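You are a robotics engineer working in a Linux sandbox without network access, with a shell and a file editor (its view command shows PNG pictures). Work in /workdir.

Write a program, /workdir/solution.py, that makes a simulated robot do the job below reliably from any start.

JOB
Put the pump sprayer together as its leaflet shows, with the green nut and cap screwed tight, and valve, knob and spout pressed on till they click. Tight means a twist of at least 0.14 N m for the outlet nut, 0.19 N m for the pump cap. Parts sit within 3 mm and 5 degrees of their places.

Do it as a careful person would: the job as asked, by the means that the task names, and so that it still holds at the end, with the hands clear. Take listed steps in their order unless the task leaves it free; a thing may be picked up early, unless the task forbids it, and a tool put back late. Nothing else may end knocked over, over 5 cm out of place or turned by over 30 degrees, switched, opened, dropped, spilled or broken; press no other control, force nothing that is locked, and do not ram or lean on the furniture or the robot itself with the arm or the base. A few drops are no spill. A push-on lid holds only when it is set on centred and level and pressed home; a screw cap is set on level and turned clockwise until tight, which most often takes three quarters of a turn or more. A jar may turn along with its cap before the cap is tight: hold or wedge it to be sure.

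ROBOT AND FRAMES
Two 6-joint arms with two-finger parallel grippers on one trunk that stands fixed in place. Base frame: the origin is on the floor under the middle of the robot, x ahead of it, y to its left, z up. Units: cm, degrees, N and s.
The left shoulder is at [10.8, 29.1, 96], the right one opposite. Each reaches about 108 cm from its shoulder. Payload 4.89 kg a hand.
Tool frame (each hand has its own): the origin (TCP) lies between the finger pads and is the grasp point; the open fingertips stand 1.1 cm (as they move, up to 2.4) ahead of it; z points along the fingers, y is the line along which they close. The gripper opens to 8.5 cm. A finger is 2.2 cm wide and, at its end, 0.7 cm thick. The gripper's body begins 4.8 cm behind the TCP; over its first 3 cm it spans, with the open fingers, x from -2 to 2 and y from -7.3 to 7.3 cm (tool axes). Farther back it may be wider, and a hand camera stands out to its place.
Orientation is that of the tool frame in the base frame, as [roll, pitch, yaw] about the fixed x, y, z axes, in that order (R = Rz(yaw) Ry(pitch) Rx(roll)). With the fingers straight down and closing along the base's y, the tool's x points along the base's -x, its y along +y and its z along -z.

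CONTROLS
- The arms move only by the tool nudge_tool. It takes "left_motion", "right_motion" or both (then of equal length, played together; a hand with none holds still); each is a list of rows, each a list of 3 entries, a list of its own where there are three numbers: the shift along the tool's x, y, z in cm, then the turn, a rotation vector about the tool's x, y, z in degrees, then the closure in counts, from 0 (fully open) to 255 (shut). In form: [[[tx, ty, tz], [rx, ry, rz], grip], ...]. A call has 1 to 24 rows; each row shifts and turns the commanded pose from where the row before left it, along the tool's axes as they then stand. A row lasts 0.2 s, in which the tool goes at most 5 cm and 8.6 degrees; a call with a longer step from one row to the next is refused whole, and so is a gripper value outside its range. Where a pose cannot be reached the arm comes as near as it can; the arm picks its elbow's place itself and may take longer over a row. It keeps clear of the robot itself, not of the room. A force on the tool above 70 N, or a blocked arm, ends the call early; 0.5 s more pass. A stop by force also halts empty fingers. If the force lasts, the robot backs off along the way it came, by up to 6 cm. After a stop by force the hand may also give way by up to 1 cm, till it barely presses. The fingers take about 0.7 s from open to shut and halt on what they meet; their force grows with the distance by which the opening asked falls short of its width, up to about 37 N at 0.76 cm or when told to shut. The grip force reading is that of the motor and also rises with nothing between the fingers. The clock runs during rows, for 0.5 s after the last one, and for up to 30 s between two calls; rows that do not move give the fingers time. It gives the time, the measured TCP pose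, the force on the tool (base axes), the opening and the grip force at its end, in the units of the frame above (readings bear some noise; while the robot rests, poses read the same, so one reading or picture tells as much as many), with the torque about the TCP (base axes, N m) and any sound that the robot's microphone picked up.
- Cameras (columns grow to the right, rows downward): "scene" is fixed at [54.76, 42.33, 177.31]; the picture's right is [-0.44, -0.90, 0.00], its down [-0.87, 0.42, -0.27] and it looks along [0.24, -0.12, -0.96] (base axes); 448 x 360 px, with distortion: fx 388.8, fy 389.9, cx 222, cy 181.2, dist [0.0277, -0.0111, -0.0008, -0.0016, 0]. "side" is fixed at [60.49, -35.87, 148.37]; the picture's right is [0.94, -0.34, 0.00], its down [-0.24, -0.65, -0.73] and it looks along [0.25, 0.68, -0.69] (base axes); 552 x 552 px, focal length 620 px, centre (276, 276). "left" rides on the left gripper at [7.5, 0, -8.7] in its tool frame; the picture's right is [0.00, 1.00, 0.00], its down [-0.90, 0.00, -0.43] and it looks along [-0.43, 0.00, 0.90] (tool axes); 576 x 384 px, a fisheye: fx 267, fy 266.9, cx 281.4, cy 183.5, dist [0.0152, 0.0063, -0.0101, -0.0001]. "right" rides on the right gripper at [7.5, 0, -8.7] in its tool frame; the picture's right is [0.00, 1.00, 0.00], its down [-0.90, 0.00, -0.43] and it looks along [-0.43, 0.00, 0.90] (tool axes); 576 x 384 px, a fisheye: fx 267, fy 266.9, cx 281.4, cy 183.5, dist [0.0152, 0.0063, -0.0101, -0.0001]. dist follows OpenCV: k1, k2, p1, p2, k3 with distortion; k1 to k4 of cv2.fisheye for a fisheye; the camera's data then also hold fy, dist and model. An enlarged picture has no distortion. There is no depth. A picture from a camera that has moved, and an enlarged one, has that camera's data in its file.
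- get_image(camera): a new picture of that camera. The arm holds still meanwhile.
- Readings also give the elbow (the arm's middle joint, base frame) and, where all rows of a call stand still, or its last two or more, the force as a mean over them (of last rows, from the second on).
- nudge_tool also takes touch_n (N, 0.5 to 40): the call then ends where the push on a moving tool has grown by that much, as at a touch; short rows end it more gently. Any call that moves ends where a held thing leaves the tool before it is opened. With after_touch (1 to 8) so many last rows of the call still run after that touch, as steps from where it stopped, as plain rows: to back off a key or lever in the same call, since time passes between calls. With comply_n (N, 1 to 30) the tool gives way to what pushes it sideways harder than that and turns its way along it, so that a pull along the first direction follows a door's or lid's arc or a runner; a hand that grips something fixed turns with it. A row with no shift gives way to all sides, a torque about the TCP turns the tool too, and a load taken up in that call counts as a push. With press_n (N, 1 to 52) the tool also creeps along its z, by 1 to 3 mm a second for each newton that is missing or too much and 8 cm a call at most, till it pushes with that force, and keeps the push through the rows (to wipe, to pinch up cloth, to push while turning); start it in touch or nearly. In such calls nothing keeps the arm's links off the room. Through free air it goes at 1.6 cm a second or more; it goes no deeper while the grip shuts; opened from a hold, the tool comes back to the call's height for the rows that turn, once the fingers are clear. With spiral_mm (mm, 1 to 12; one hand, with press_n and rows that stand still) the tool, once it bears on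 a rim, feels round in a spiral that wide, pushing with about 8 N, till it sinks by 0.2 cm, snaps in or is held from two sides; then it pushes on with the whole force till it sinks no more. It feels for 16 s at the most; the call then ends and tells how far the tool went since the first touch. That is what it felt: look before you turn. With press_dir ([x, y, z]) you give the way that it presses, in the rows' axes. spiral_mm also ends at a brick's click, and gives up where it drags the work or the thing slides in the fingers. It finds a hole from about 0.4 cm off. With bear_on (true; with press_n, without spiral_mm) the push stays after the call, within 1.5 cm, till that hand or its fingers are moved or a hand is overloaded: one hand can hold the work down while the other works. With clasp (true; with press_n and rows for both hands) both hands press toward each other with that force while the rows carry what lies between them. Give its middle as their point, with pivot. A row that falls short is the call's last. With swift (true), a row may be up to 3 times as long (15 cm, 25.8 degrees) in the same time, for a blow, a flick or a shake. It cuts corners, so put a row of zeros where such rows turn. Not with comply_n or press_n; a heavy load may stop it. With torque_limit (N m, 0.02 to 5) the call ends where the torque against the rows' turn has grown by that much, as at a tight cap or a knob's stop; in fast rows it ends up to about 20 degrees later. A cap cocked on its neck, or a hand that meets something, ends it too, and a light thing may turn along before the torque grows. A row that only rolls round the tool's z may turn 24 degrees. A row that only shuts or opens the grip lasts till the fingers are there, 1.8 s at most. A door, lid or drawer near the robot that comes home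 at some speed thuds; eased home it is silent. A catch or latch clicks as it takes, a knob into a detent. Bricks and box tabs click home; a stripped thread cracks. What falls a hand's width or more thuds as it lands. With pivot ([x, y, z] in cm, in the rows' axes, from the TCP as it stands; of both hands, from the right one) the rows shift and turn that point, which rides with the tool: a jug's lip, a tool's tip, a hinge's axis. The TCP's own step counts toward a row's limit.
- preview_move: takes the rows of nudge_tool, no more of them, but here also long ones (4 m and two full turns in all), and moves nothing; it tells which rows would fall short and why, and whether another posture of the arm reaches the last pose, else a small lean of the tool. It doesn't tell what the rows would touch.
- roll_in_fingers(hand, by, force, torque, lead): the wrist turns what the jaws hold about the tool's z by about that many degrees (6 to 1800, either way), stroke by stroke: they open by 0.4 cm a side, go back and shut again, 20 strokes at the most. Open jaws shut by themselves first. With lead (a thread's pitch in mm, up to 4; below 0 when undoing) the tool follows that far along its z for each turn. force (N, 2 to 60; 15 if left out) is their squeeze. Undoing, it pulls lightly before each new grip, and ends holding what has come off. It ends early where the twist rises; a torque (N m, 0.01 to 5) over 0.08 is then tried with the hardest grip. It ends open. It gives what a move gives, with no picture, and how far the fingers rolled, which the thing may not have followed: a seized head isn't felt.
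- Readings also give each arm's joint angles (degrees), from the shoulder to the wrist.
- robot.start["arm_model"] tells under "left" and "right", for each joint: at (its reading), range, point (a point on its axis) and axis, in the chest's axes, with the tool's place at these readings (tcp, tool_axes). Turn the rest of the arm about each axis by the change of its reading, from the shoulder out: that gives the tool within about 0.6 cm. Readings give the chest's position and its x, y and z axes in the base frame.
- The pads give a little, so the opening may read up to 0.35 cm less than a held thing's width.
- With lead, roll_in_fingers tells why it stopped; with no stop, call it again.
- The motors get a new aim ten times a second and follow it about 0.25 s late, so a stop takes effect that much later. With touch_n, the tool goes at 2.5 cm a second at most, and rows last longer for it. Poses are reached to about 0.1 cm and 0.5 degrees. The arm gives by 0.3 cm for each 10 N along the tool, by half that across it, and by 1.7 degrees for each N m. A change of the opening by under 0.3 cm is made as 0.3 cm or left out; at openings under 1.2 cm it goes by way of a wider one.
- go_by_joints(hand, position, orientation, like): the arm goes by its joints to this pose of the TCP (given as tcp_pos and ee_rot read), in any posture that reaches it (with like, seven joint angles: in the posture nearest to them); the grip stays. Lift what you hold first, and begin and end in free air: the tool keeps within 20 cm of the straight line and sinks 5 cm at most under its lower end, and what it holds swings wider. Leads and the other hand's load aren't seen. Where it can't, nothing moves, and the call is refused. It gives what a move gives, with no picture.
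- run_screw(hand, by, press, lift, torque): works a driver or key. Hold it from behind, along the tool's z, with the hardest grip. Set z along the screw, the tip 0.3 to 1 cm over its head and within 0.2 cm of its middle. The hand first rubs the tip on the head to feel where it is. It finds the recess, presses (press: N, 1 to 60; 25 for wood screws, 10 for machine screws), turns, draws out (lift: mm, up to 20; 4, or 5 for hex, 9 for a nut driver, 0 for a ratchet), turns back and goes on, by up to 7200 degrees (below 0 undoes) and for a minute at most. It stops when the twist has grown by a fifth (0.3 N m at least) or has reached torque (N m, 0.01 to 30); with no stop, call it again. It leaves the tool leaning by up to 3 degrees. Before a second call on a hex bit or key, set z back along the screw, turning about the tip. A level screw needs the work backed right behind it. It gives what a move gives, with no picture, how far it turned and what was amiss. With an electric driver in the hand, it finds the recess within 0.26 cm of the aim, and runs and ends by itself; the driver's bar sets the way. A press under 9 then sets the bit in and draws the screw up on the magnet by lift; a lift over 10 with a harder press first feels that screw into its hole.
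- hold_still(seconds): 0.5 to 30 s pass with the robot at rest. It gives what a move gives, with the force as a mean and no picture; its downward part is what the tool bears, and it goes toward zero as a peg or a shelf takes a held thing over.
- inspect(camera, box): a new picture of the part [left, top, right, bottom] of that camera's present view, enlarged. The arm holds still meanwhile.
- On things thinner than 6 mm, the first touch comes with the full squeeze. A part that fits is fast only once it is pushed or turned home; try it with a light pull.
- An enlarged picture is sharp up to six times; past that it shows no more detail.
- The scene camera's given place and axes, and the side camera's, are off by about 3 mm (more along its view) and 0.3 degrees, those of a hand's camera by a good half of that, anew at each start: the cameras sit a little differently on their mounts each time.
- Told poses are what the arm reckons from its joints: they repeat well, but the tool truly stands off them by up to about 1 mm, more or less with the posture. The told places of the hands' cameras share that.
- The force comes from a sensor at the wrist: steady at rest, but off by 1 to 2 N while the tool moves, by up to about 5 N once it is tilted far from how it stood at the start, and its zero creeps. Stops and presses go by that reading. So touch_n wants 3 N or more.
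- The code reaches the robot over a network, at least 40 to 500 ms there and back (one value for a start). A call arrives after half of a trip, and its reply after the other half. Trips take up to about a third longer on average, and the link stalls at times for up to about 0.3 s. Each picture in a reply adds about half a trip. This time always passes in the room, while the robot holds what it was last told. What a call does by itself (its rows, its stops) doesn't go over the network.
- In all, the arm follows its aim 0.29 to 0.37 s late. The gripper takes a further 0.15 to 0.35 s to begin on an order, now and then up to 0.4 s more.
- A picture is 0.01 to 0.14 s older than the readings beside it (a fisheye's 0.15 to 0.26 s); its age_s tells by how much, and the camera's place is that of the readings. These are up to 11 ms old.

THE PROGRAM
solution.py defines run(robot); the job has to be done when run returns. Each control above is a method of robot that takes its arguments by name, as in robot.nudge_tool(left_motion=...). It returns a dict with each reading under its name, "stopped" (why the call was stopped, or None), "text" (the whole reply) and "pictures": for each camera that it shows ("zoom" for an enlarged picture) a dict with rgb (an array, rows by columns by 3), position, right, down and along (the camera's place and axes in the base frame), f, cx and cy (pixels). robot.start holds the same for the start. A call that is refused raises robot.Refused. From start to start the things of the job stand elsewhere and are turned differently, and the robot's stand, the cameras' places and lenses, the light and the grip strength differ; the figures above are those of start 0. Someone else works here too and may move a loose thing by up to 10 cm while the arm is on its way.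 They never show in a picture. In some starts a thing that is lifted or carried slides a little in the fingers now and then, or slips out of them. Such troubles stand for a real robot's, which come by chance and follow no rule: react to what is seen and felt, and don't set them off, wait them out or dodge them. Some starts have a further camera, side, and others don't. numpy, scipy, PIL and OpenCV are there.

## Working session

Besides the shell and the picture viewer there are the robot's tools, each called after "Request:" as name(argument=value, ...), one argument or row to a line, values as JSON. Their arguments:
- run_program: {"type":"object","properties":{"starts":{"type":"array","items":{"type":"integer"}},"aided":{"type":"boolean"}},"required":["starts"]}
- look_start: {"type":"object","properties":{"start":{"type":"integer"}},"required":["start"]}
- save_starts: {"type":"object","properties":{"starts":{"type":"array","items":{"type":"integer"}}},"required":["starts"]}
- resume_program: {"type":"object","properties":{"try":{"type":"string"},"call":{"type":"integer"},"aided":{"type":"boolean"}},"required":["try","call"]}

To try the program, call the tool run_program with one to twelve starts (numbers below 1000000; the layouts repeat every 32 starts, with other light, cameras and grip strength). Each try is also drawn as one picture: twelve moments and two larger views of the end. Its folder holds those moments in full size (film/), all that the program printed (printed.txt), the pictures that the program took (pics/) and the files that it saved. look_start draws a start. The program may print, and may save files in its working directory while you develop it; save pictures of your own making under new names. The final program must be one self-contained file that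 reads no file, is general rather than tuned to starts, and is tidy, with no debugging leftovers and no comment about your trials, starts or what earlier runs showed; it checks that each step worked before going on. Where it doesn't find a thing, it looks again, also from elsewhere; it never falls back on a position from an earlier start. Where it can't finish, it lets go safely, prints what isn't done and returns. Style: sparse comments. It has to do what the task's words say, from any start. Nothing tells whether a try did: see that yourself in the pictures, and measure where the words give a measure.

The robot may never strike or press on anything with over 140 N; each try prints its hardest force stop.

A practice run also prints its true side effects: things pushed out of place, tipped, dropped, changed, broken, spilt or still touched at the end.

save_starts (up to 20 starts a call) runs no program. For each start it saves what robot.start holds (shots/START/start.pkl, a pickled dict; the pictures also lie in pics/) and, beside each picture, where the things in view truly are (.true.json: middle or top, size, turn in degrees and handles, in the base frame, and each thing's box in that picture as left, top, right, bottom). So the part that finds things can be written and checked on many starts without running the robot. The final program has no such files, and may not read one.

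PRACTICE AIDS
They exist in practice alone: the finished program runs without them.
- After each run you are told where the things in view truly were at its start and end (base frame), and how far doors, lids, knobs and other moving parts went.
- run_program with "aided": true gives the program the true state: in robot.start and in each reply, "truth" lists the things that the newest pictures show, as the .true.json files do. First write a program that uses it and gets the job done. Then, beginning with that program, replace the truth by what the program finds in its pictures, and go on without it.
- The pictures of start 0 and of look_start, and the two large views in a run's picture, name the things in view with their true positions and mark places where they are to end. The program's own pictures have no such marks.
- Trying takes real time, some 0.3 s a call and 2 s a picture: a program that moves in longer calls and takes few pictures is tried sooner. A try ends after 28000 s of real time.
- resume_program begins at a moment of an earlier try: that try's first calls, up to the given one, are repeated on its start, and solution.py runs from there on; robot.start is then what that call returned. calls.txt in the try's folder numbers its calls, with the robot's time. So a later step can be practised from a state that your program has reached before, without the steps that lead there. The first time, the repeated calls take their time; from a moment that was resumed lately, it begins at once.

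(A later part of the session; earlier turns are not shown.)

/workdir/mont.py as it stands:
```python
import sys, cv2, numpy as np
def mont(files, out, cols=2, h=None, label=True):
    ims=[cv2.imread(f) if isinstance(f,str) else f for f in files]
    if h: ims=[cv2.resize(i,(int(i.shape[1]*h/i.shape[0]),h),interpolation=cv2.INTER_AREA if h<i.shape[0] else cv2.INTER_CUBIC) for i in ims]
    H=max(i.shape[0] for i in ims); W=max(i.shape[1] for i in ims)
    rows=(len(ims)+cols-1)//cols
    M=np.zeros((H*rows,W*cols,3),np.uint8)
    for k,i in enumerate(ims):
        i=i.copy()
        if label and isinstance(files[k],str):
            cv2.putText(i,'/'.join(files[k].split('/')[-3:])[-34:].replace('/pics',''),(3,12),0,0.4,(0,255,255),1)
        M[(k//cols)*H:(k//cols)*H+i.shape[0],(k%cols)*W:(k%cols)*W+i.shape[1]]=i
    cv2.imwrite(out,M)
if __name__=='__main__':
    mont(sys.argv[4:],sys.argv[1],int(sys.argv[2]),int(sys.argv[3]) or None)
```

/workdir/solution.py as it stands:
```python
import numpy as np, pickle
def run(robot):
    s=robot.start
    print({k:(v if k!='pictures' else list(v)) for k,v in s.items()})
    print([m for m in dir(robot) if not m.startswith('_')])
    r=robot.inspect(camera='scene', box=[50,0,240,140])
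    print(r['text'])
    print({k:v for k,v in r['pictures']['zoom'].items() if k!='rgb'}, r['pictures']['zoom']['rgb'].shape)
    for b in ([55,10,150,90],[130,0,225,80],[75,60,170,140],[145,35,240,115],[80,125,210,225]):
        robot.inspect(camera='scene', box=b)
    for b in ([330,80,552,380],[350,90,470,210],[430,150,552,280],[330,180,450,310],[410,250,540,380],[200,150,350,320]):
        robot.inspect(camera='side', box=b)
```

View /workdir/tmp/a.png

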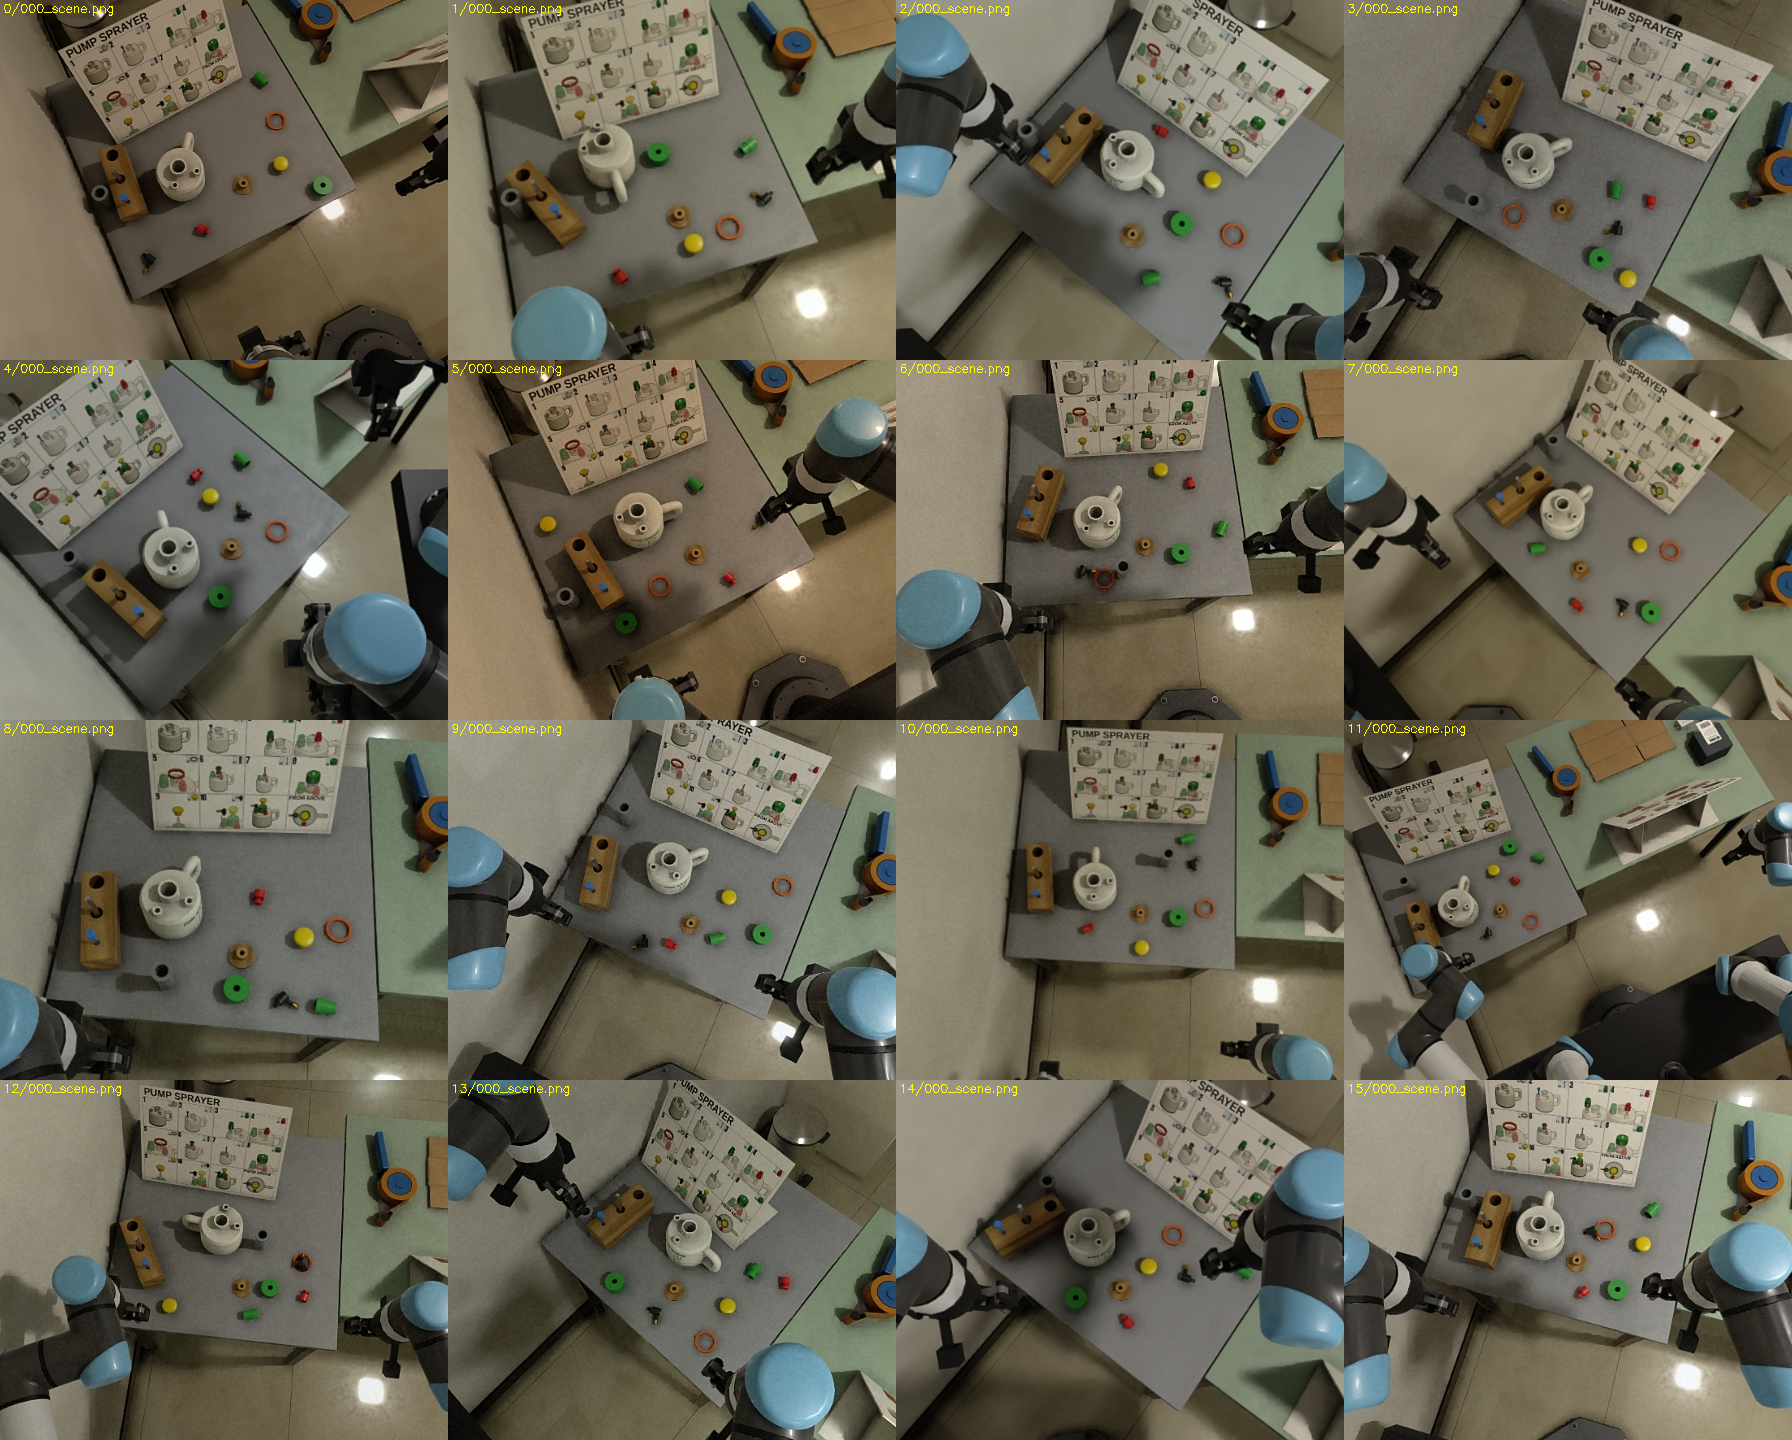

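View /workdir/tmp/b.png

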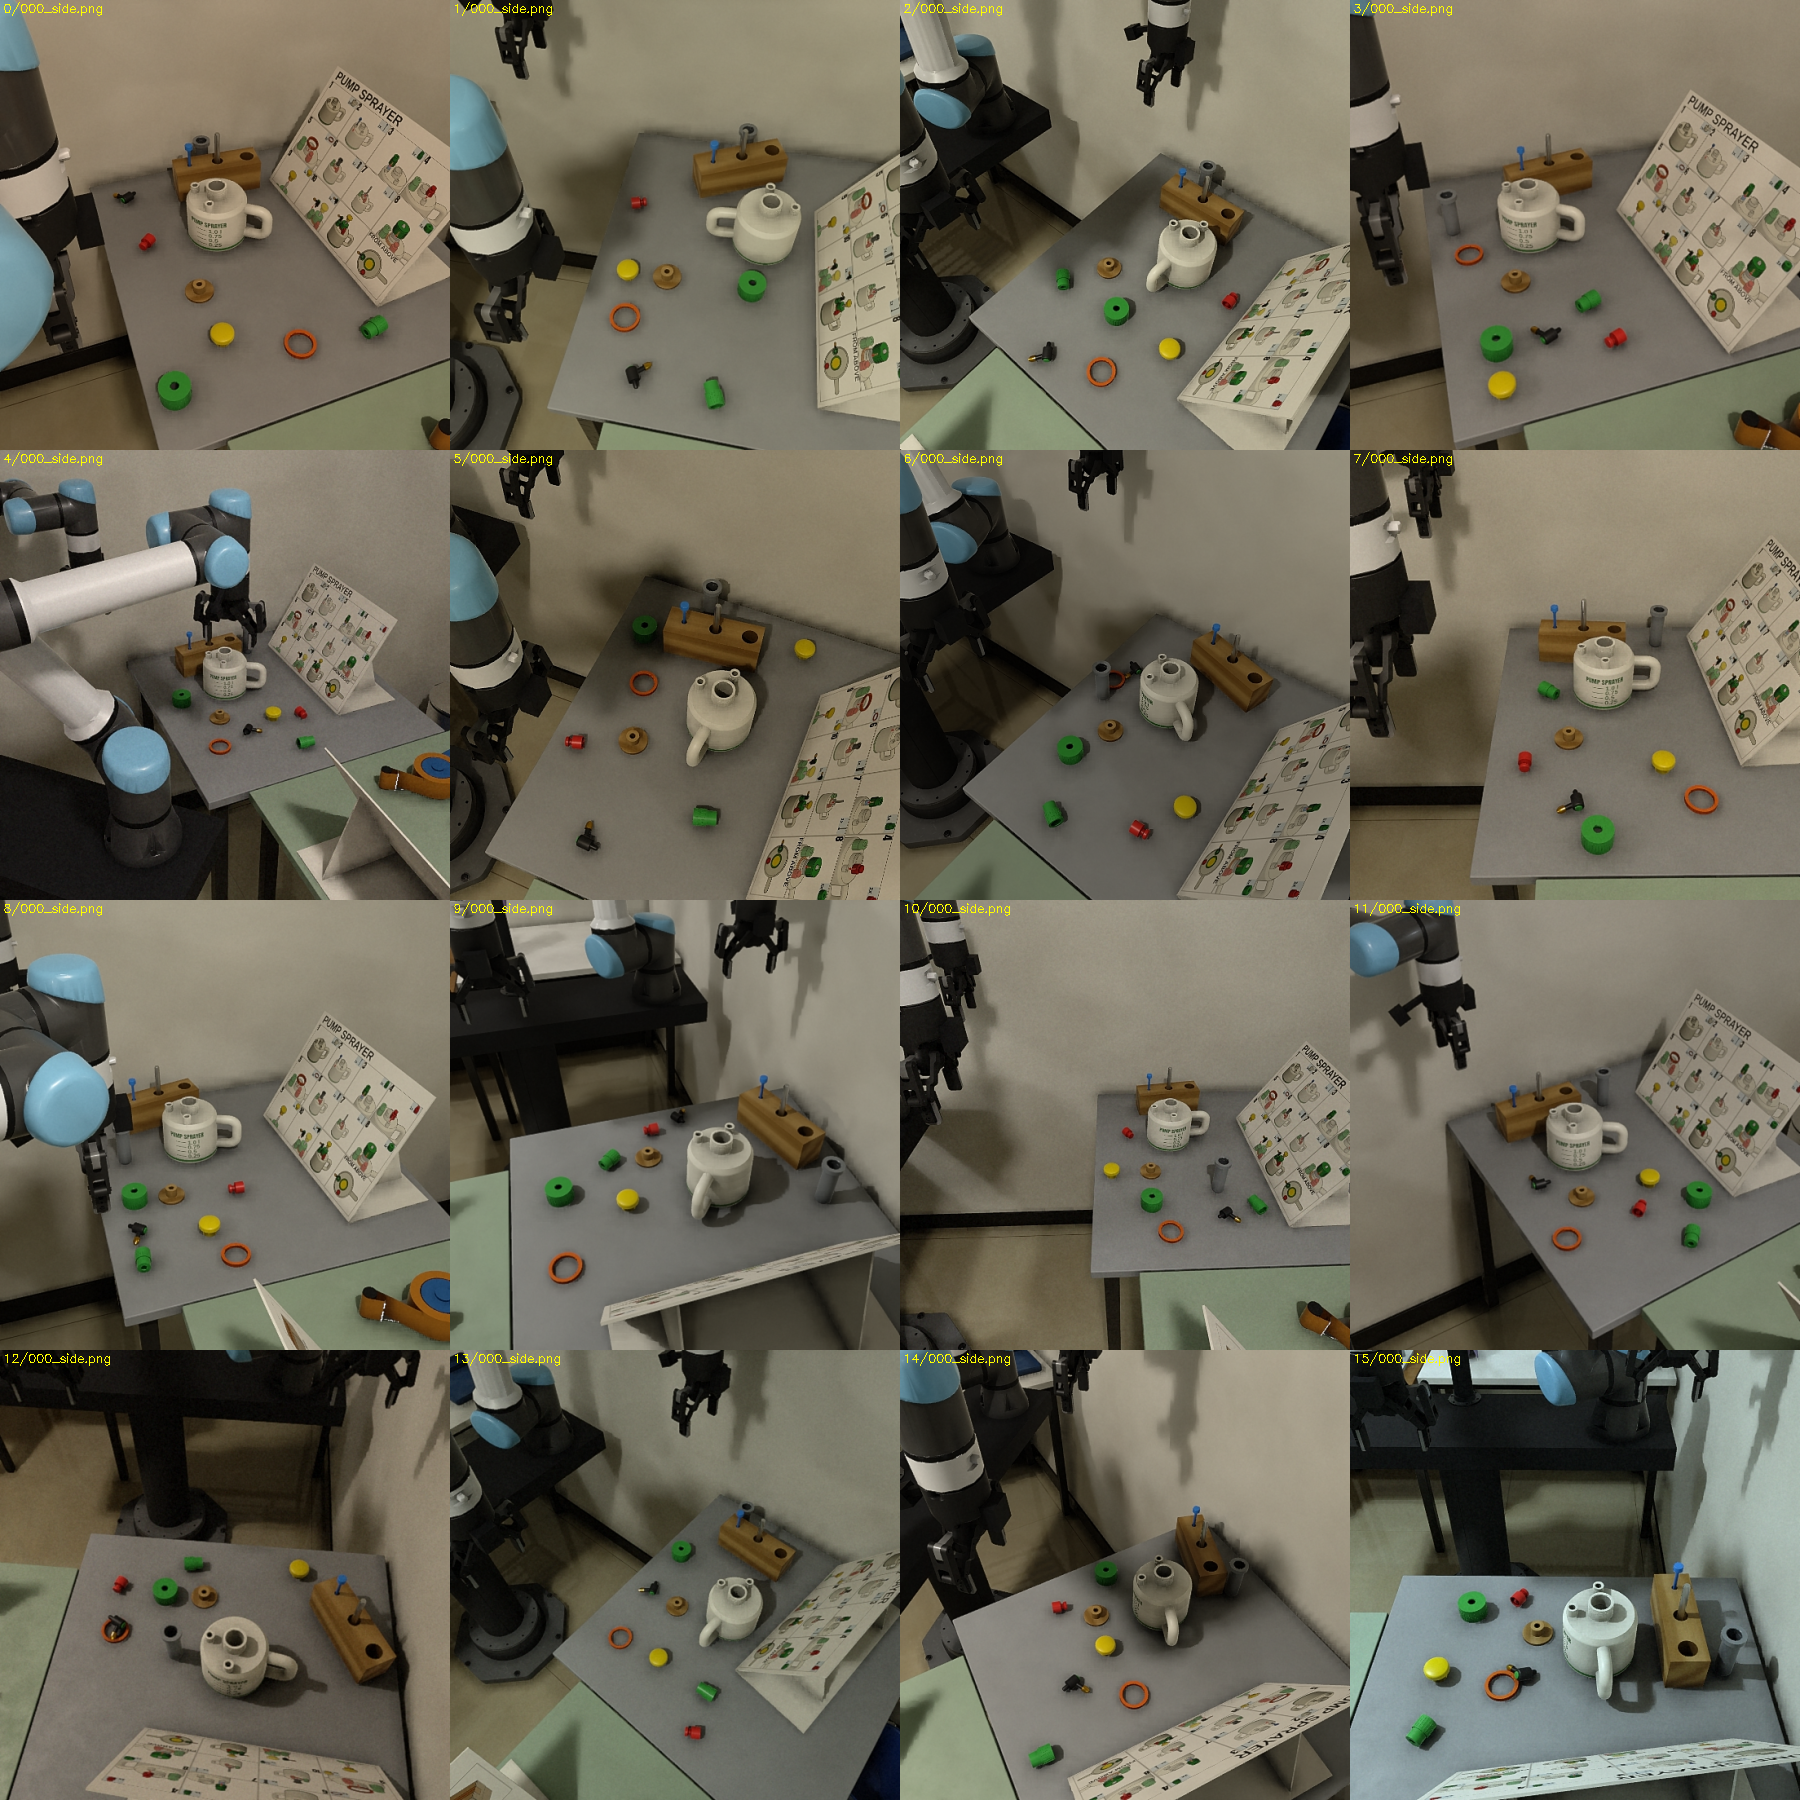

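```bash
cd /workdir; mkdir -p dev; cat > dev/x0.py <<'EOF'
import numpy as np, pickle, time, cv2
from scipy.spatial.transform import Rotation as Rot
def unit(v): v=np.asarray(v,float); return v/np.linalg.norm(v)
def pose(r,h): return np.array(r[h+'_tcp_pos'],float), Rot.from_euler('xyz',r[h+'_ee_rot'],degrees=True).as_matrix()
def frame(z,x):
    z=unit(z); x=np.asarray(x,float); x=unit(x-z*(x@z)); return np.column_stack([x,np.cross(z,x),z])
class X:
    def __init__(s,robot): s.rb=robot; s.r=robot.start; s.grip={'left':0,'right':0}; s.shots=[]
    def rows(s,h,p1,R1,step=4.5,ang=8):
        p0,R0=pose(s.r,h); rv=Rot.from_matrix(R0.T@R1).as_rotvec()
        n=int(max(1,np.ceil(np.linalg.norm(p1-p0)/step),np.ceil(np.degrees(np.linalg.norm(rv))/ang)))
        rows=[];R=R0
        for i in range(n):
            rows.append([(R.T@(p1-p0)/n).tolist(),(np.degrees(rv)/n).tolist(),s.grip[h]]); R=R@Rot.from_rotvec(rv/n).as_matrix()
        return rows
    def go(s,h,p1,R1=None,step=4.5,ang=8,**kw):
        p1=np.asarray(p1,float)
        if R1 is None: R1=pose(s.r,h)[1]
        rows=s.rows(h,p1,R1,step,ang)
        for i in range(0,len(rows),24):
            t=time.time()
            s.r=s.rb.nudge_tool(**{h+'_motion':rows[i:i+24]},**kw)
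            p,R=pose(s.r,h)
            print('go',h,len(rows[i:i+24]),'err',np.round(p-p1,2),round(np.degrees(Rot.from_matrix(R.T@R1).magnitude()),2),s.r['stopped'],'F',s.r[h+'_force'],'q',s.r[h+'_joint angles'],'t',s.r['t'],'real',round(time.time()-t,2))
            if s.r['stopped']: break
        return s.r
    def close(s,h,g):
        s.grip[h]=g; s.r=s.rb.nudge_tool(**{h+'_motion':[[[0,0,0],[0,0,0],g]]}); print('grip',g,s.r[h+'_finger_gap'],s.r[h+'_grip_force'],s.r[h+'_force'],s.r['t']); return s.r
    def zoom(s,h,target,half_deg,tag=''):
        p,R=pose(s.r,h); c=p+R@np.array([7.5,0,-8.7]); A=R@np.array([[0,1,0],[-.9028,0,-.4301],[-.4301,0,.9028]]).T
        v=A.T@(np.asarray(target)-c); th=np.arctan2(np.hypot(v[0],v[1]),v[2]); pic=s.rb.start['pictures'][h]
        d=unit(v[:2]+1e-9)*th*pic['f']+[pic['cx'],pic['cy']]; k=np.radians(half_deg)*pic['f']
        t=time.time()
        r=s.rb.inspect(camera=h,box=[int(d[0]-1.5*k),int(d[1]-k),int(d[0]+1.5*k),int(d[1]+k)])
        z=r['pictures']['zoom']; s.shots.append((tag,z,p,R))
        print('zoom',tag,d.round(),r['text'],{k:v for k,v in z.items() if k!='rgb'},z['rgb'].shape,round(time.time()-t,2))
        return z
    def view(s,h,target,dist,elev,az):
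        # camera at this distance, elevation and azimuth from the target, target 8 deg above the picture's middle
        d=-np.array([np.cos(np.radians(elev))*np.cos(np.radians(az)),np.cos(np.radians(elev))*np.sin(np.radians(az)),np.sin(np.radians(elev))])
        out=np.array([np.cos(np.radians(az)),np.sin(np.radians(az)),0])
        R=frame(d,out+np.array([0,0,-1.0])*0)@Rot.from_euler('y',17.5,degrees=True).as_matrix()
        return np.asarray(target)-d*dist-R@np.array([7.5,0,-8.7]),R
EOF
cat dev/x0.py > solution.py; cat >> solution.py <<'EOF'
def run(robot):
    x=X(robot); T={t['name']:t for t in robot.start['truth']}
    h='left'
    R0=pose(x.r,h)[1]
    x.go(h,[60,30,104],R0)
    print(x.r.keys(), x.r['text'])
    r=robot.get_image(camera='left'); print(r.keys(), r['text'])
    for n in ['spray spout','outlet nut','safety valve','pump knob','pump cap','sealing ring']:
        c=np.array(T[n]['centre'])
        x.go(h,c+[0,0,20],R0)
        x.go(h,c+[2,0,8],R0)
        x.zoom(h,c,11,n)
        x.go(h,c+[2,0,20],R0)
    pickle.dump(x.shots,open('shots.pkl','wb'))
EOF
```

```text
(no output)
```

Request:
run_program(
  starts=[8],
  aided=true,
)

```text
start 8: the program ran to its end; ended at 30 s after 26 calls; force stops 0; side effects: none; picture: runs/003_start8/film.png
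truly, at the start (base frame, cm): sprayer tank middle [83.3, 43.7, 78.5], turned -21.0 degrees; suction tube middle [70.1, 58.2, 79.1], turned -79.0 degrees; sealing ring middle [79.8, 8.7, 72.4], turned -6.0 degrees; pump barrel middle [64.9, 44.3, 76.9], turned -150.0 degrees; pump plunger middle [76.4, 59.5, 80.0], turned -79.0 degrees; outlet nut middle [62.8, 11.7, 73.4], turned -7.0 degrees; safety valve middle [85.6, 26.4, 73.2], turned 175.0 degrees; pump cap middle [64.5, 29.8, 73.5], turned 96.0 degrees; pump knob middle [76.9, 16.4, 73.5], turned 87.0 degrees; spray spout middle [62.5, 19.7, 72.9], turned 50.0 degrees; parts block middle [76.2, 59.5, 75.7], turned -79.0 degrees
truly, at the end (base frame, cm): sprayer tank middle [83.3, 43.7, 78.5], turned -21.0 degrees; suction tube middle [70.1, 58.2, 79.1], turned -79.0 degrees; sealing ring middle [79.8, 8.7, 72.4], turned -6.0 degrees; pump barrel middle [64.9, 44.3, 76.9], turned -150.0 degrees; pump plunger middle [76.4, 59.5, 80.0], turned -79.0 degrees; outlet nut middle [62.8, 11.7, 73.4], turned -7.0 degrees; safety valve middle [85.6, 26.4, 73.2], turned 175.0 degrees; pump cap middle [64.5, 29.8, 73.5], turned 96.0 degrees; pump knob middle [76.9, 16.4, 73.5], turned 87.0 degrees; spray spout middle [62.5, 19.7, 72.9], turned 50.0 degrees; spout rest middle [72.2, 29.3, 73.2], turned -90.0 degrees; blue tape gun middle [111.6, -13.2, 74.9], turned -170.0 degrees; sprayer leaflet middle [112.4, 31.9, 85.3], turned -86.0 degrees
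2 times; it has an f, cx and cy of its own {'position': array([80.03, 26.44, 89.86]), 'right': array([-0.0014,  1.    , -0.0097]), 'down': array([0.8999, 0.0055, 0.436 ]), 'along': array([ 0.4361, -0.0081, -0.8999]), 'f': 939.0, 'cx': 281.5, 'cy': 416.2, 'age_s': 0.214} (576, 576, 3) 1.22
go left 3 err [ 0.03 -0.02  0.02] 0.22 None F [0.1, 0.5, 0.5] q [1.6, 51.1, 0.0, 46.7, 98.1, 90.0, 1.7] t 14.8 real 1.07
go left 4 err [-0.05 -0.01 -0.05] 0.25 None F [1.0, 0.5, 1.1] q [9.7, 38.8, 0.0, 68.2, 107.0, 90.1, 9.8] t 16.3 real 1.11
go left 3 err [ 0.07 -0.03  0.09] 0.32 None F [-0.3, 0.5, 0.6] q [9.4, 48.2, 0.0, 69.9, 118.0, 90.0, 9.5] t 17.6 real 1.47
zoom pump knob [282. 149.] 3.54 times; it has an f, cx and cy of its own {'position': array([71.49, 16.41, 90.33]), 'right': array([-0.0023,  1.    , -0.0011]), 'down': array([0.9033, 0.0026, 0.4291]), 'along': array([ 0.4291,  0.    , -0.9033]), 'f': 945.0, 'cx': 287.4, 'cy': 422.5, 'age_s': 0.212} (576, 576, 3) 1.16
go left 3 err [-0.13  0.1  -0.05] 0.51 None F [0.3, 0.3, 0.8] q [9.2, 41.1, 0.0, 64.4, 105.9, 89.6, 9.3] t 19.1 real 1.19
go left 5 err [ 0.07 -0.01  0.04] 0.22 None F [0.9, -0.3, 0.5] q [-1.3, 18.7, 0.0, 99.5, 118.5, 89.8, -1.2] t 20.8 real 1.56
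go left 3 err [-0.08  0.1   0.02] 0.42 None F [0.5, 0.5, 0.9] q [-1.2, 30.6, 0.0, 102.6, 133.1, 90.2, -1.1] t 22.1 real 1.13
zoom pump cap [280. 151.] 3.52 times; it has an f, cx and cy of its own {'position': array([58.94, 29.87, 90.31]), 'right': array([-0.001 ,  1.    ,  0.0055]), 'down': array([ 0.9039, -0.0015,  0.4278]), 'along': array([ 0.4278,  0.0055, -0.9039]), 'f': 940.5, 'cx': 297.4, 'cy': 412.8, 'age_s': 0.222} (576, 576, 3) 1.56
go left 3 err [-0.02 -0.02 -0.03] 0.2 None F [-0.2, 0.0, 0.5] q [-1.1, 21.1, 0.0, 96.3, 117.6, 89.9, -1.0] t 23.6 real 1.11
go left 6 err [-0.06  0.01 -0.02] 0.1 None F [0.6, 0.7, 1.0] q [14.8, 47.5, 0.0, 54.4, 102.2, 90.0, 14.9] t 26.4 real 2.15
go left 3 err [-0.06 -0.04  0.03] 0.32 None F [0.3, 0.4, 0.5] q [14.4, 56.5, 0.0, 55.7, 112.0, 90.0, 14.5] t 27.6 real 1.05
zoom sealing ring [282. 151.] 3.54 times; it has an f, cx and cy of its own {'position': array([74.25,  8.67, 89.16]), 'right': array([-1.5e-03,  1.0e+00, -6.0e-04]), 'down': array([0.9034, 0.0016, 0.4288]), 'along': array([ 4.288e-01,  1.000e-04, -9.034e-01]), 'f': 946.4, 'cx': 287.4, 'cy': 413.1, 'age_s': 0.204} (576, 576, 3) 1.54
go left 3 err [ 0.03 -0.03 -0.1 ] 0.14 None F [-0.1, 0.4, 0.7] q [14.4, 50.9, 0.0, 48.4, 99.5, 90.0, 14.5] t 29.9 real 1.62
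```

```bash
cd /workdir; head -c 4500 runs/003_start8/printed.txt; ls runs/003_start8 runs/003_start8/pics; python3 mont.py tmp/a.png 3 0 runs/003_start8/pics/*_zoom.png
```

```text
go left 6 err [ 0.01  0.01 -0.07] 0.14 None F [0.1, 0.8, 1.2] q [-1.5, 7.8, 0.0, 96.9, 104.7, 90.0, -1.4] t 2.0 real 1.49
dict_keys(['stopped', 'text', 't', 'left_tcp_pos', 'left_ee_rot', 'left_force', 'left_torque', 'left_finger_gap', 'left_grip_force', 'left_joint angles', 'left_elbow', 'right_tcp_pos', 'right_ee_rot', 'right_force', 'right_torque', 'right_finger_gap', 'right_grip_force', 'right_joint angles', 'right_elbow', "left joints allow a turn about the tool's z of", 'chest position', 'chest axes', 'truth', 'pictures']) t: 2.0
left_tcp_pos: [60.01, 30.01, 103.93]
left_ee_rot: [180.0, 0.0, -179.9]
left_force: [0.1, 0.8, 1.2]
left_torque: [-0.14, 0.03, -0.01]
left_finger_gap: 8.5
left_grip_force: 0.0
left_joint angles: [-1.5, 7.8, 0.0, 96.9, 104.7, 90.0, -1.4]
left_elbow: [11.8, 41.4, 138.1]
right_tcp_pos: [55.95, -4.41, 106.1]
right_ee_rot: [-180.0, 0.0, 179.9]
right_force: [0.0, -0.3, 0.1]
right_torque: [0.03, 0.0, 0.02]
right_finger_gap: 8.5
right_grip_force: 0.1
right_joint angles: [24.6, 16.9, 0.0, 82.4, 99.3, 90.0, 24.7]
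right_elbow: [16.98, -36.21, 136.7]
left joints allow a turn about the tool's z of: [170.0, -170.0]
chest position: [0.02, -0.0, 95.99]
chest axes: [[1.0, -0.0002, 0.0], [0.0002, 1.0, 0.0], [0.0, 0.0, 1.0]]
dict_keys(['stopped', 'text', 'taken', 'truth', 'pictures']) taken
go left 4 err [-0.01 -0.04  0.09] 0.14 None F [0.6, 0.3, 1.0] q [8.8, 20.4, 0.0, 98.0, 118.4, 90.0, 8.9] t 3.7 real 1.18
go left 3 err [ 0.05 -0.02 -0.05] 0.2 None F [0.1, 0.4, 1.5] q [8.5, 32.3, 0.0, 100.9, 133.2, 89.9, 8.6] t 5.0 real 0.96
zoom spray spout [282. 149.] 3.54 times; it has an f, cx and cy of its own {'position': array([57.08, 19.69, 89.61]), 'right': array([-0.0016,  1.    , -0.0028]), 'down': array([0.9026, 0.0027, 0.4306]), 'along': array([ 0.4306, -0.0019, -0.9026]), 'f': 945.7, 'cx': 287.6, 'cy': 418.7, 'age_s': 0.217} (576, 576, 3) 1.19
go left 3 err [-0.03  0.13  0.04] 0.32 None F [1.0, 0.0, 0.1] q [8.4, 22.4, 0.0, 95.3, 118.2, 89.9, 8.5] t 6.4 real 1.27
go left 2 err [-0.06 -0.11  0.02] 0.22 None F [0.1, 0.3, 0.6] q [16.2, 24.4, 0.0, 91.4, 116.2, 90.1, 16.3] t 7.5 real 0.87
go left 3 err [ 0.03  0.01 -0.02] 0.22 None F [0.4, -0.1, 1.2] q [15.5, 35.4, 0.0, 94.2, 129.6, 89.9, 15.6] t 8.8 real 1.11
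zoom outlet nut [281. 150.] 3.52 times; it has an f, cx and cy of its own {'position': array([57.32, 11.74, 90.09]), 'right': array([-0.0016,  1.    , -0.0019]), 'down': array([0.9026, 0.0022, 0.4303]), 'along': array([ 0.4303, -0.001 , -0.9026]), 'f': 939.8, 'cx': 289.4, 'cy': 417.9, 'age_s': 0.204} (576, 576, 3) 1.16
go left 3 err [0.01 0.05 0.  ] 0.0 None F [0.8, 0.5, 0.5] q [15.5, 26.7, 0.0, 88.0, 114.8, 90.0, 15.6] t 10.2 real 0.92
go left 6 err [ 0.01  0.06 -0.03] 0.2 None F [0.0, 0.3, 1.1] q [1.5, 47.8, 0.0, 52.8, 100.5, 89.9, 1.6] t 12.1 real 1.98
go left 3 err [-0.03 -0.09 -0.03] 0.45 None F [0.7, 0.2, 0.8] q [1.5, 56.2, 0.0, 55.2, 111.7, 89.5, 1.6] t 13.4 real 0.98
zoom safety valve [284. 150.] 3.52 times; it has an f, cx and cy of its own {'position': array([80.03, 26.44, 89.86]), 'right': array([-0.0014,  1.    , -0.0097]), 'down': array([0.8999, 0.0055, 0.436 ]), 'along': array([ 0.4361, -0.0081, -0.8999]), 'f': 939.0, 'cx': 281.5, 'cy': 416.2, 'age_s': 0.214} (576, 576, 3) 1.22
go left 3 err [ 0.03 -0.02  0.02] 0.22 None F [0.1, 0.5, 0.5] q [1.6, 51.1, 0.0, 46.7, 98.1, 90.0, 1.7] t 14.8 real 1.07
go left 4 err [-0.05 -0.01 -0.05] 0.25 None F [1.0, 0.5, 1.1] q [9.7, 38.8, 0.0, 68.2, 107.0, 90.1, 9.8] t 16.3 real 1.11
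go left 3 err [ 0.07 -0.03  0.09] 0.32 None F [-0.3, 0.5, 0.6] q [9.4, 48.2, 0.0, 69.9, 118.0, 90.0, 9.5] t 17.6 real 1.47
zoom pump knob [282. 149.] 3.54 times; it has an f, cx and cy of its own {'position': array([71.49, 16.41, 90.33]), 'right': array([-0.0023,  1.    , -0.0011]), 'down': array([0.9033, 0.0026, 0.4291]), 'along': array([ 0.4291,  0.    , -0.9033]), 'f': 945.0, 'cx': 287.4, 'cy': 422.5, 'age_s': 0.212} (576, 576, 3) 1.16
go left 3 err [-0.13  0.1  -0.05] 0.51 None F [0.3, 0.3, 0.8] q [9.2, 41.1, 0.0, 64.4, 105.9, 89.6, 9.3] t 19.1 real 1.19
go left 5 err [ 0.07 -0.01  0.04] 0.22 None F [0.9, -0.3, 0.5] q [-1.3, 18.7, 0.0, 99.5, 118.5, 89.8, -1.2] t 20.8 real 1.56
go left 3 err [-0.08  0.1   0.02] 0.42 None F [0.5, 0.5, 0.9] q [-1.2, 30.6, 0.0, 102.6, 133.1, 90.2, -1.1] t 22.1 real 1.13
zoom pump cap [280. 151.] 3.52 times; it has an f, cx and cy of its own {'position': array([58.94, 29.87, 90.31]), 'right': array([-0.001 ,  1.    ,  0.0055]), 'down': array([ 0.9runs/003_start8:
calls.txt
film
film.png
pics
printed.txt
shots.pkl
solution.py

runs/003_start8/pics:
000_left.json
000_left.png
000_right.json
000_right.png
000_scene.json
000_scene.png
000_side.json
000_side.png
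002_left.json
002_left.png
005_zoom.json
005_zoom.png
010_zoom.json
010_zoom.png
015_zoom.json
015_zoom.png
020_zoom.json
020_zoom.png
025_zoom.json
025_zoom.png
030_zoom.json
030_zoom.png
```

View /workdir/tmp/a.png

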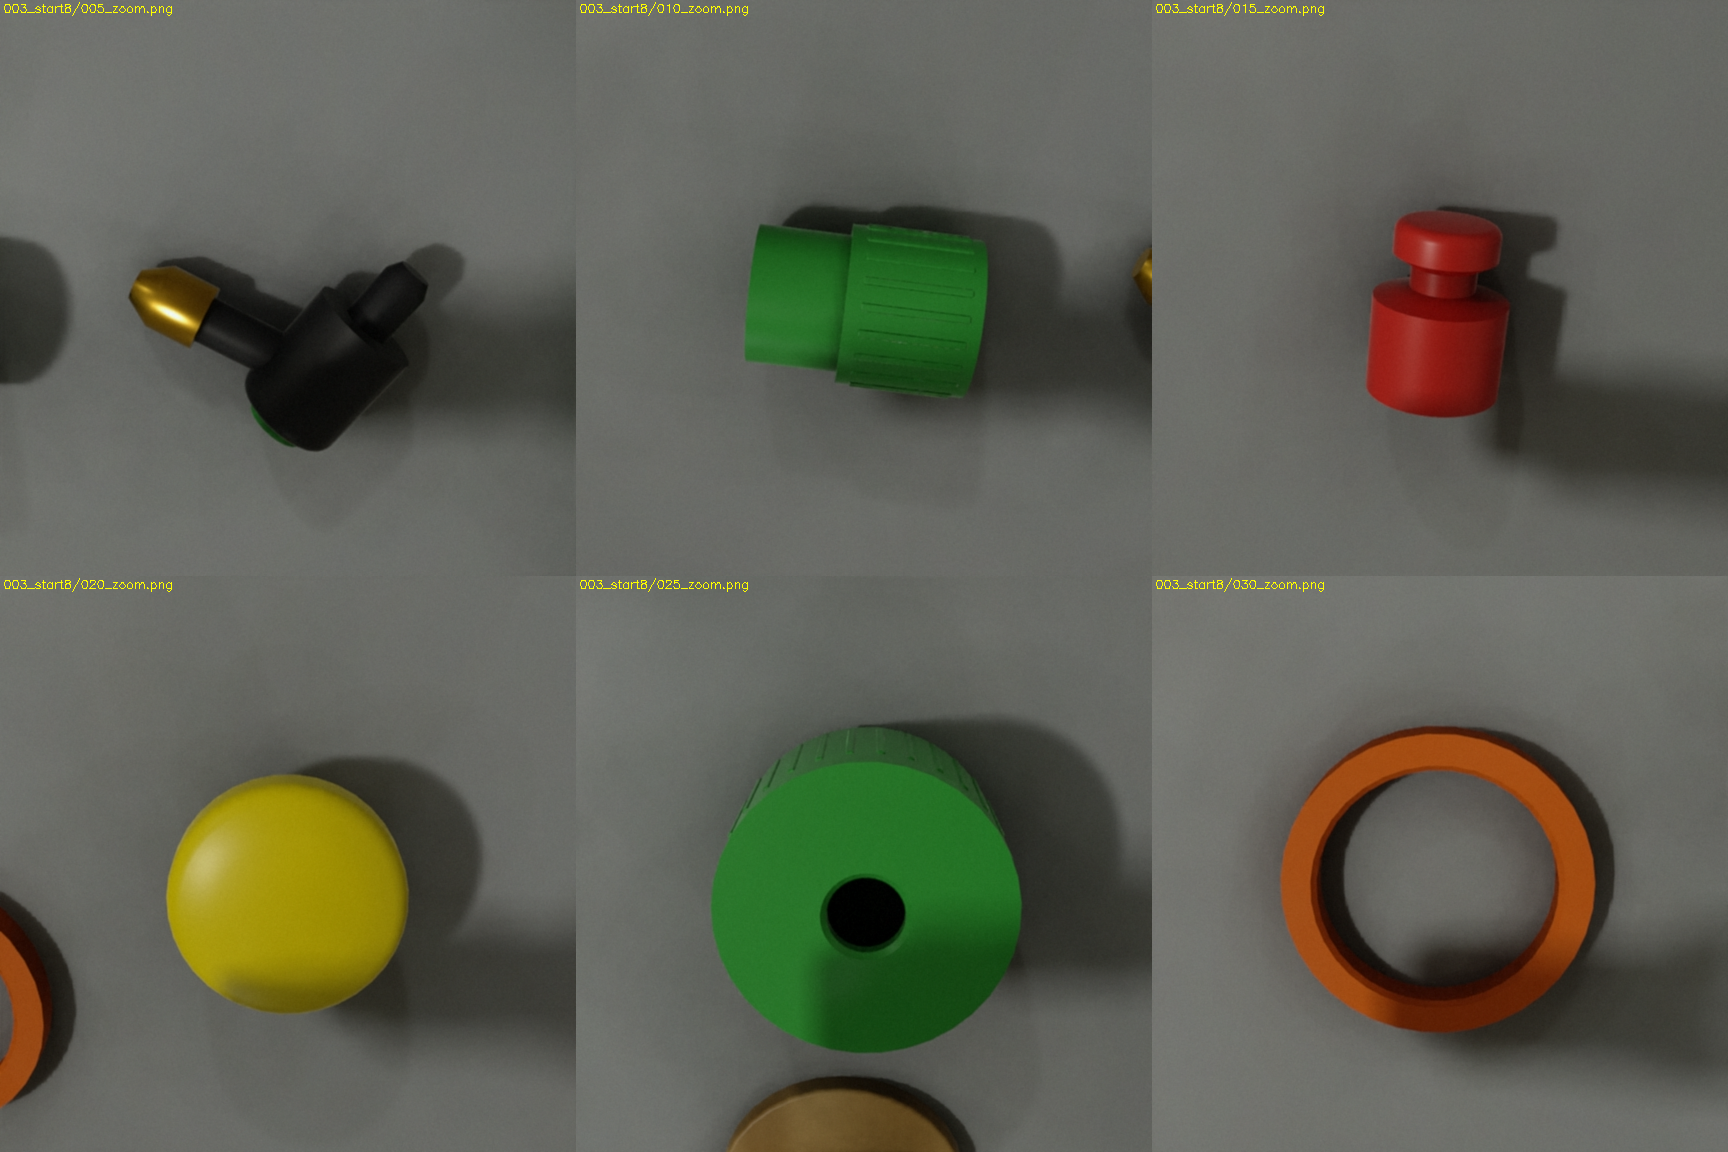

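```bash
cd /workdir; cat dev/x0.py > solution.py; cat >> solution.py <<'EOF'
def run(robot):
    x=X(robot); T={t['name']:t for t in robot.start['truth']}
    h='left'
    R0=pose(x.r,h)[1]
    x.go('right',[45,-30,105])
    x.go(h,[60,30,108],R0)
    t=T['sprayer tank']; a=np.radians(t['yaw']); c=np.array(t['centre'])-3*np.array([np.cos(a),np.sin(a),0]); c[2]=84
    def look(tag,c,dist,el,az,half,via=True):
        p,R=x.view(h,c,dist,el,az)
        p0=pose(x.r,h)[0]
        if via:
            x.go(h,[p0[0],p0[1],max(p0[2],98)])
            x.go(h,[p[0],p[1],max(p[2],98)],R)
        x.go(h,p,R)
        x.r=robot.hold_still(seconds=0.5)
        x.zoom(h,c,half,tag)
    look('tank',c,22,88,180,11)
    look('tank',c,22,60,180,11)
    look('tank',c,22,60,270,11)
    look('tank',c,22,60,90,11)
    look('tank',c-[0,0,4],32,45,220,13)
    look('tank',c,22,20,220,11)
    look('tank',c,22,8,200,11)
    b=np.array(T['pump barrel']['centre'])
    look('barrel',b+[0,0,4],18,85,180,7)
    look('barrel',b,24,45,220,9)
    look('barrel',b,24,30,250,9)
    b=np.array(T['suction tube']['centre'])
    look('tube',b+[0,0,4],20,60,190,7)
    look('tube',b+[0,0,4],20,30,250,7)
    b=np.array(T['pump plunger']['centre'])
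    look('plunger',b+[0,0,4],20,30,250,7)
    look('plunger',b+[0,0,0],26,88,200,14)
    b=np.array([72.2,29.3,73.2])
    look('rest',b,18,80,180,7)
    look('rest',b,20,45,240,7)
    b=np.array(T['pump knob']['centre'])
    look('knob',b,20,35,270,7)
    pickle.dump(x.shots,open('shots.pkl','wb'))
EOF
```

```text
(no output)
```

Request:
run_program(
  starts=[8],
  aided=true,
)

```text
start 8: the program ran to its end; ended at 105 s after 87 calls; force stops 0; side effects: none; picture: runs/004_start8/film.png
truly, at the start (base frame, cm): sprayer tank middle [83.3, 43.7, 78.5], turned -21.0 degrees; suction tube middle [70.1, 58.2, 79.1], turned -79.0 degrees; sealing ring middle [79.8, 8.7, 72.4], turned -6.0 degrees; pump barrel middle [64.9, 44.3, 76.9], turned -150.0 degrees; pump plunger middle [76.4, 59.5, 80.0], turned -79.0 degrees; outlet nut middle [62.8, 11.7, 73.4], turned -7.0 degrees; safety valve middle [85.6, 26.4, 73.2], turned 175.0 degrees; pump cap middle [64.5, 29.8, 73.5], turned 96.0 degrees; pump knob middle [76.9, 16.4, 73.5], turned 87.0 degrees; spray spout middle [62.5, 19.7, 72.9], turned 50.0 degrees; parts block middle [76.2, 59.5, 75.7], turned -79.0 degrees
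truly, at the end (base frame, cm): sprayer tank middle [83.3, 43.7, 78.5], turned -21.0 degrees; suction tube middle [70.1, 58.2, 79.1], turned -79.0 degrees; sealing ring middle [79.8, 8.7, 72.4], turned -6.0 degrees; pump barrel middle [64.9, 44.3, 76.9], turned -150.0 degrees; pump plunger middle [76.4, 59.5, 80.0], turned -79.0 degrees; outlet nut middle [62.8, 11.7, 73.4], turned -7.0 degrees; safety valve middle [85.6, 26.4, 73.2], turned 175.0 degrees; pump cap middle [64.5, 29.8, 73.5], turned 96.0 degrees; pump knob middle [76.9, 16.4, 73.5], turned 87.0 degrees; spray spout middle [62.5, 19.7, 72.9], turned 50.0 degrees; spout rest middle [72.2, 29.3, 73.2], turned -90.0 degrees; sprayer leaflet middle [112.4, 31.9, 85.3], turned -86.0 degrees; blue tape gun middle [111.6, -13.2, 74.9], turned -170.0 degrees; carton leaflet middle [78.1, -40.8, 85.3], turned 90.0 degrees
now the measured one F [-0.3, 0.1, 0.8] q [-21.0, 35.8, 0.0, 66.9, 103.5, 95.9, 13.0] t 85.5 real 0.68
zoom plunger [287. 124.] 2.60 times; it has an f, cx and cy of its own {'position': array([ 72.42,  53.1 , 106.27]), 'right': array([-0.5587,  0.8238,  0.0964]), 'down': array([0.759 , 0.4609, 0.4598]), 'along': array([ 0.3344,  0.33  , -0.8828]), 'f': 694.2, 'cx': 273.1, 'cy': 466.9, 'age_s': 0.228} (576, 576, 3) 1.25
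go left 1 err [-0.02 -0.02 -0.14] 0.1 None F [-0.1, 0.3, 0.1] q [-21.0, 35.8, 0.0, 66.9, 103.3, 95.9, 13.0] t 87.6 real 0.79
go left 7 err [-0.04  0.08  0.15] 0.34 None F [0.7, 0.8, 0.3] q [-0.5, 34.4, 0.0, 66.8, 93.6, 90.4, -0.6] t 89.7 real 1.49
go left 4 err [ 0.04 -0.19  0.02] 0.42 None F [0.3, 0.4, 0.2] q [-0.5, 43.1, 0.0, 78.2, 113.8, 89.7, -0.7] t 91.2 real 1.16
zoom rest [284. 145.] 5.68 times; it has an f, cx and cy of its own {'position': array([69.09, 29.24, 90.96]), 'right': array([ 0.0018,  1.    , -0.0077]), 'down': array([9.503e-01, 7.000e-04, 3.114e-01]), 'along': array([ 0.3114, -0.0078, -0.9502]), 'f': 1517.3, 'cx': 272.5, 'cy': 516.9, 'age_s': 0.221} (576, 576, 3) 1.18
go left 4 err [-0.01  0.02 -0.04] 0.14 None F [1.0, 0.0, -0.9] q [-0.6, 34.5, 0.0, 67.0, 94.1, 89.7, -0.7] t 93.9 real 1.11
go left 9 err [ 0.03 -0.    0.05] 0.2 None F [0.6, 0.9, 0.8] q [11.2, 24.3, 0.0, 91.1, 124.8, 115.9, 69.2] t 96.4 real 1.81
go left 4 err [-0.02 -0.02 -0.05] 0.2 None F [1.1, 0.5, 1.5] q [11.3, 36.0, 0.0, 98.5, 143.7, 115.9, 69.2] t 97.9 real 1.64
zoom rest [281. 147.] 5.69 times; it has an f, cx and cy of its own {'position': array([65.11, 17.05, 87.41]), 'right': array([-0.8661,  0.5   ,  0.001 ]), 'down': array([0.3028, 0.5229, 0.7969]), 'along': array([ 0.3978,  0.6904, -0.6042]), 'f': 1519.2, 'cx': 296.3, 'cy': 505.0, 'age_s': 0.22} (576, 576, 3) 1.34
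go left 4 err [ 0.02 -0.03  0.02] 0.1 None F [1.4, 0.7, 0.5] q [11.2, 24.3, 0.0, 91.1, 124.7, 115.8, 69.0] t 100.6 real 1.15
go left 4 err [-0.02 -0.05 -0.17] 0.39 None F [1.5, 1.4, 0.2] q [23.6, 53.9, 0.0, 37.7, 74.6, 124.2, 119.0] t 102.2 real 1.2
go left 4 err [0.   0.05 0.08] 0.27 None F [2.1, 1.2, 0.2] q [23.5, 59.3, 0.0, 49.9, 92.1, 123.8, 118.9] t 103.7 real 1.37
zoom knob [282. 145.] 5.68 times; it has an f, cx and cy of its own {'position': array([76.94,  0.09, 85.17]), 'right': array([-1.    , -0.003 , -0.0035]), 'down': array([-0.0045,  0.4584,  0.8887]), 'along': array([-0.0011,  0.8887, -0.4584]), 'f': 1517.3, 'cx': 290.0, 'cy': 516.5, 'age_s': 0.226} (576, 576, 3) 1.31
```

```bash
cd /workdir; grep -v "^zoom" runs/004_start8/printed.txt | grep -v " None " | cut -c1-400; f=(runs/004_start8/pics/*_zoom.png); python3 mont.py tmp/a.png 3 0 ${f[@]:0:9};  python3 mont.py tmp/b.png 3 0 ${f[@]:9:9}
```

```text
go left 1 err [ 0.08 -1.25  0.52] 0.1 stopped in row 1 (left hand): the arm was blocked (forearm on something outside); the commanded pose is now the measured one F [0.3, 0.0, 0.5] q [-26.4, 20.6, 0.0, 100.3, 132.9, 86.4, -16.0] t 69.9 real 1.96
go left 10 err [-1.89 -2.51 -0.15] 23.54 stopped in row 9 (left hand): the arm was blocked; the commanded pose is now the measured one F [0.7, 0.4, 0.4] q [-21.1, 35.4, 0.0, 67.8, 104.5, 96.3, 13.5] t 84.6 real 1.49
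go left 3 err [-1.7  -2.71  2.29] 22.6 stopped in row 2 (left hand): the arm was blocked (forearm on something outside); the commanded pose is now the measured one F [-0.3, 0.1, 0.8] q [-21.0, 35.8, 0.0, 66.9, 103.5, 95.9, 13.0] t 85.5 real 0.68
```

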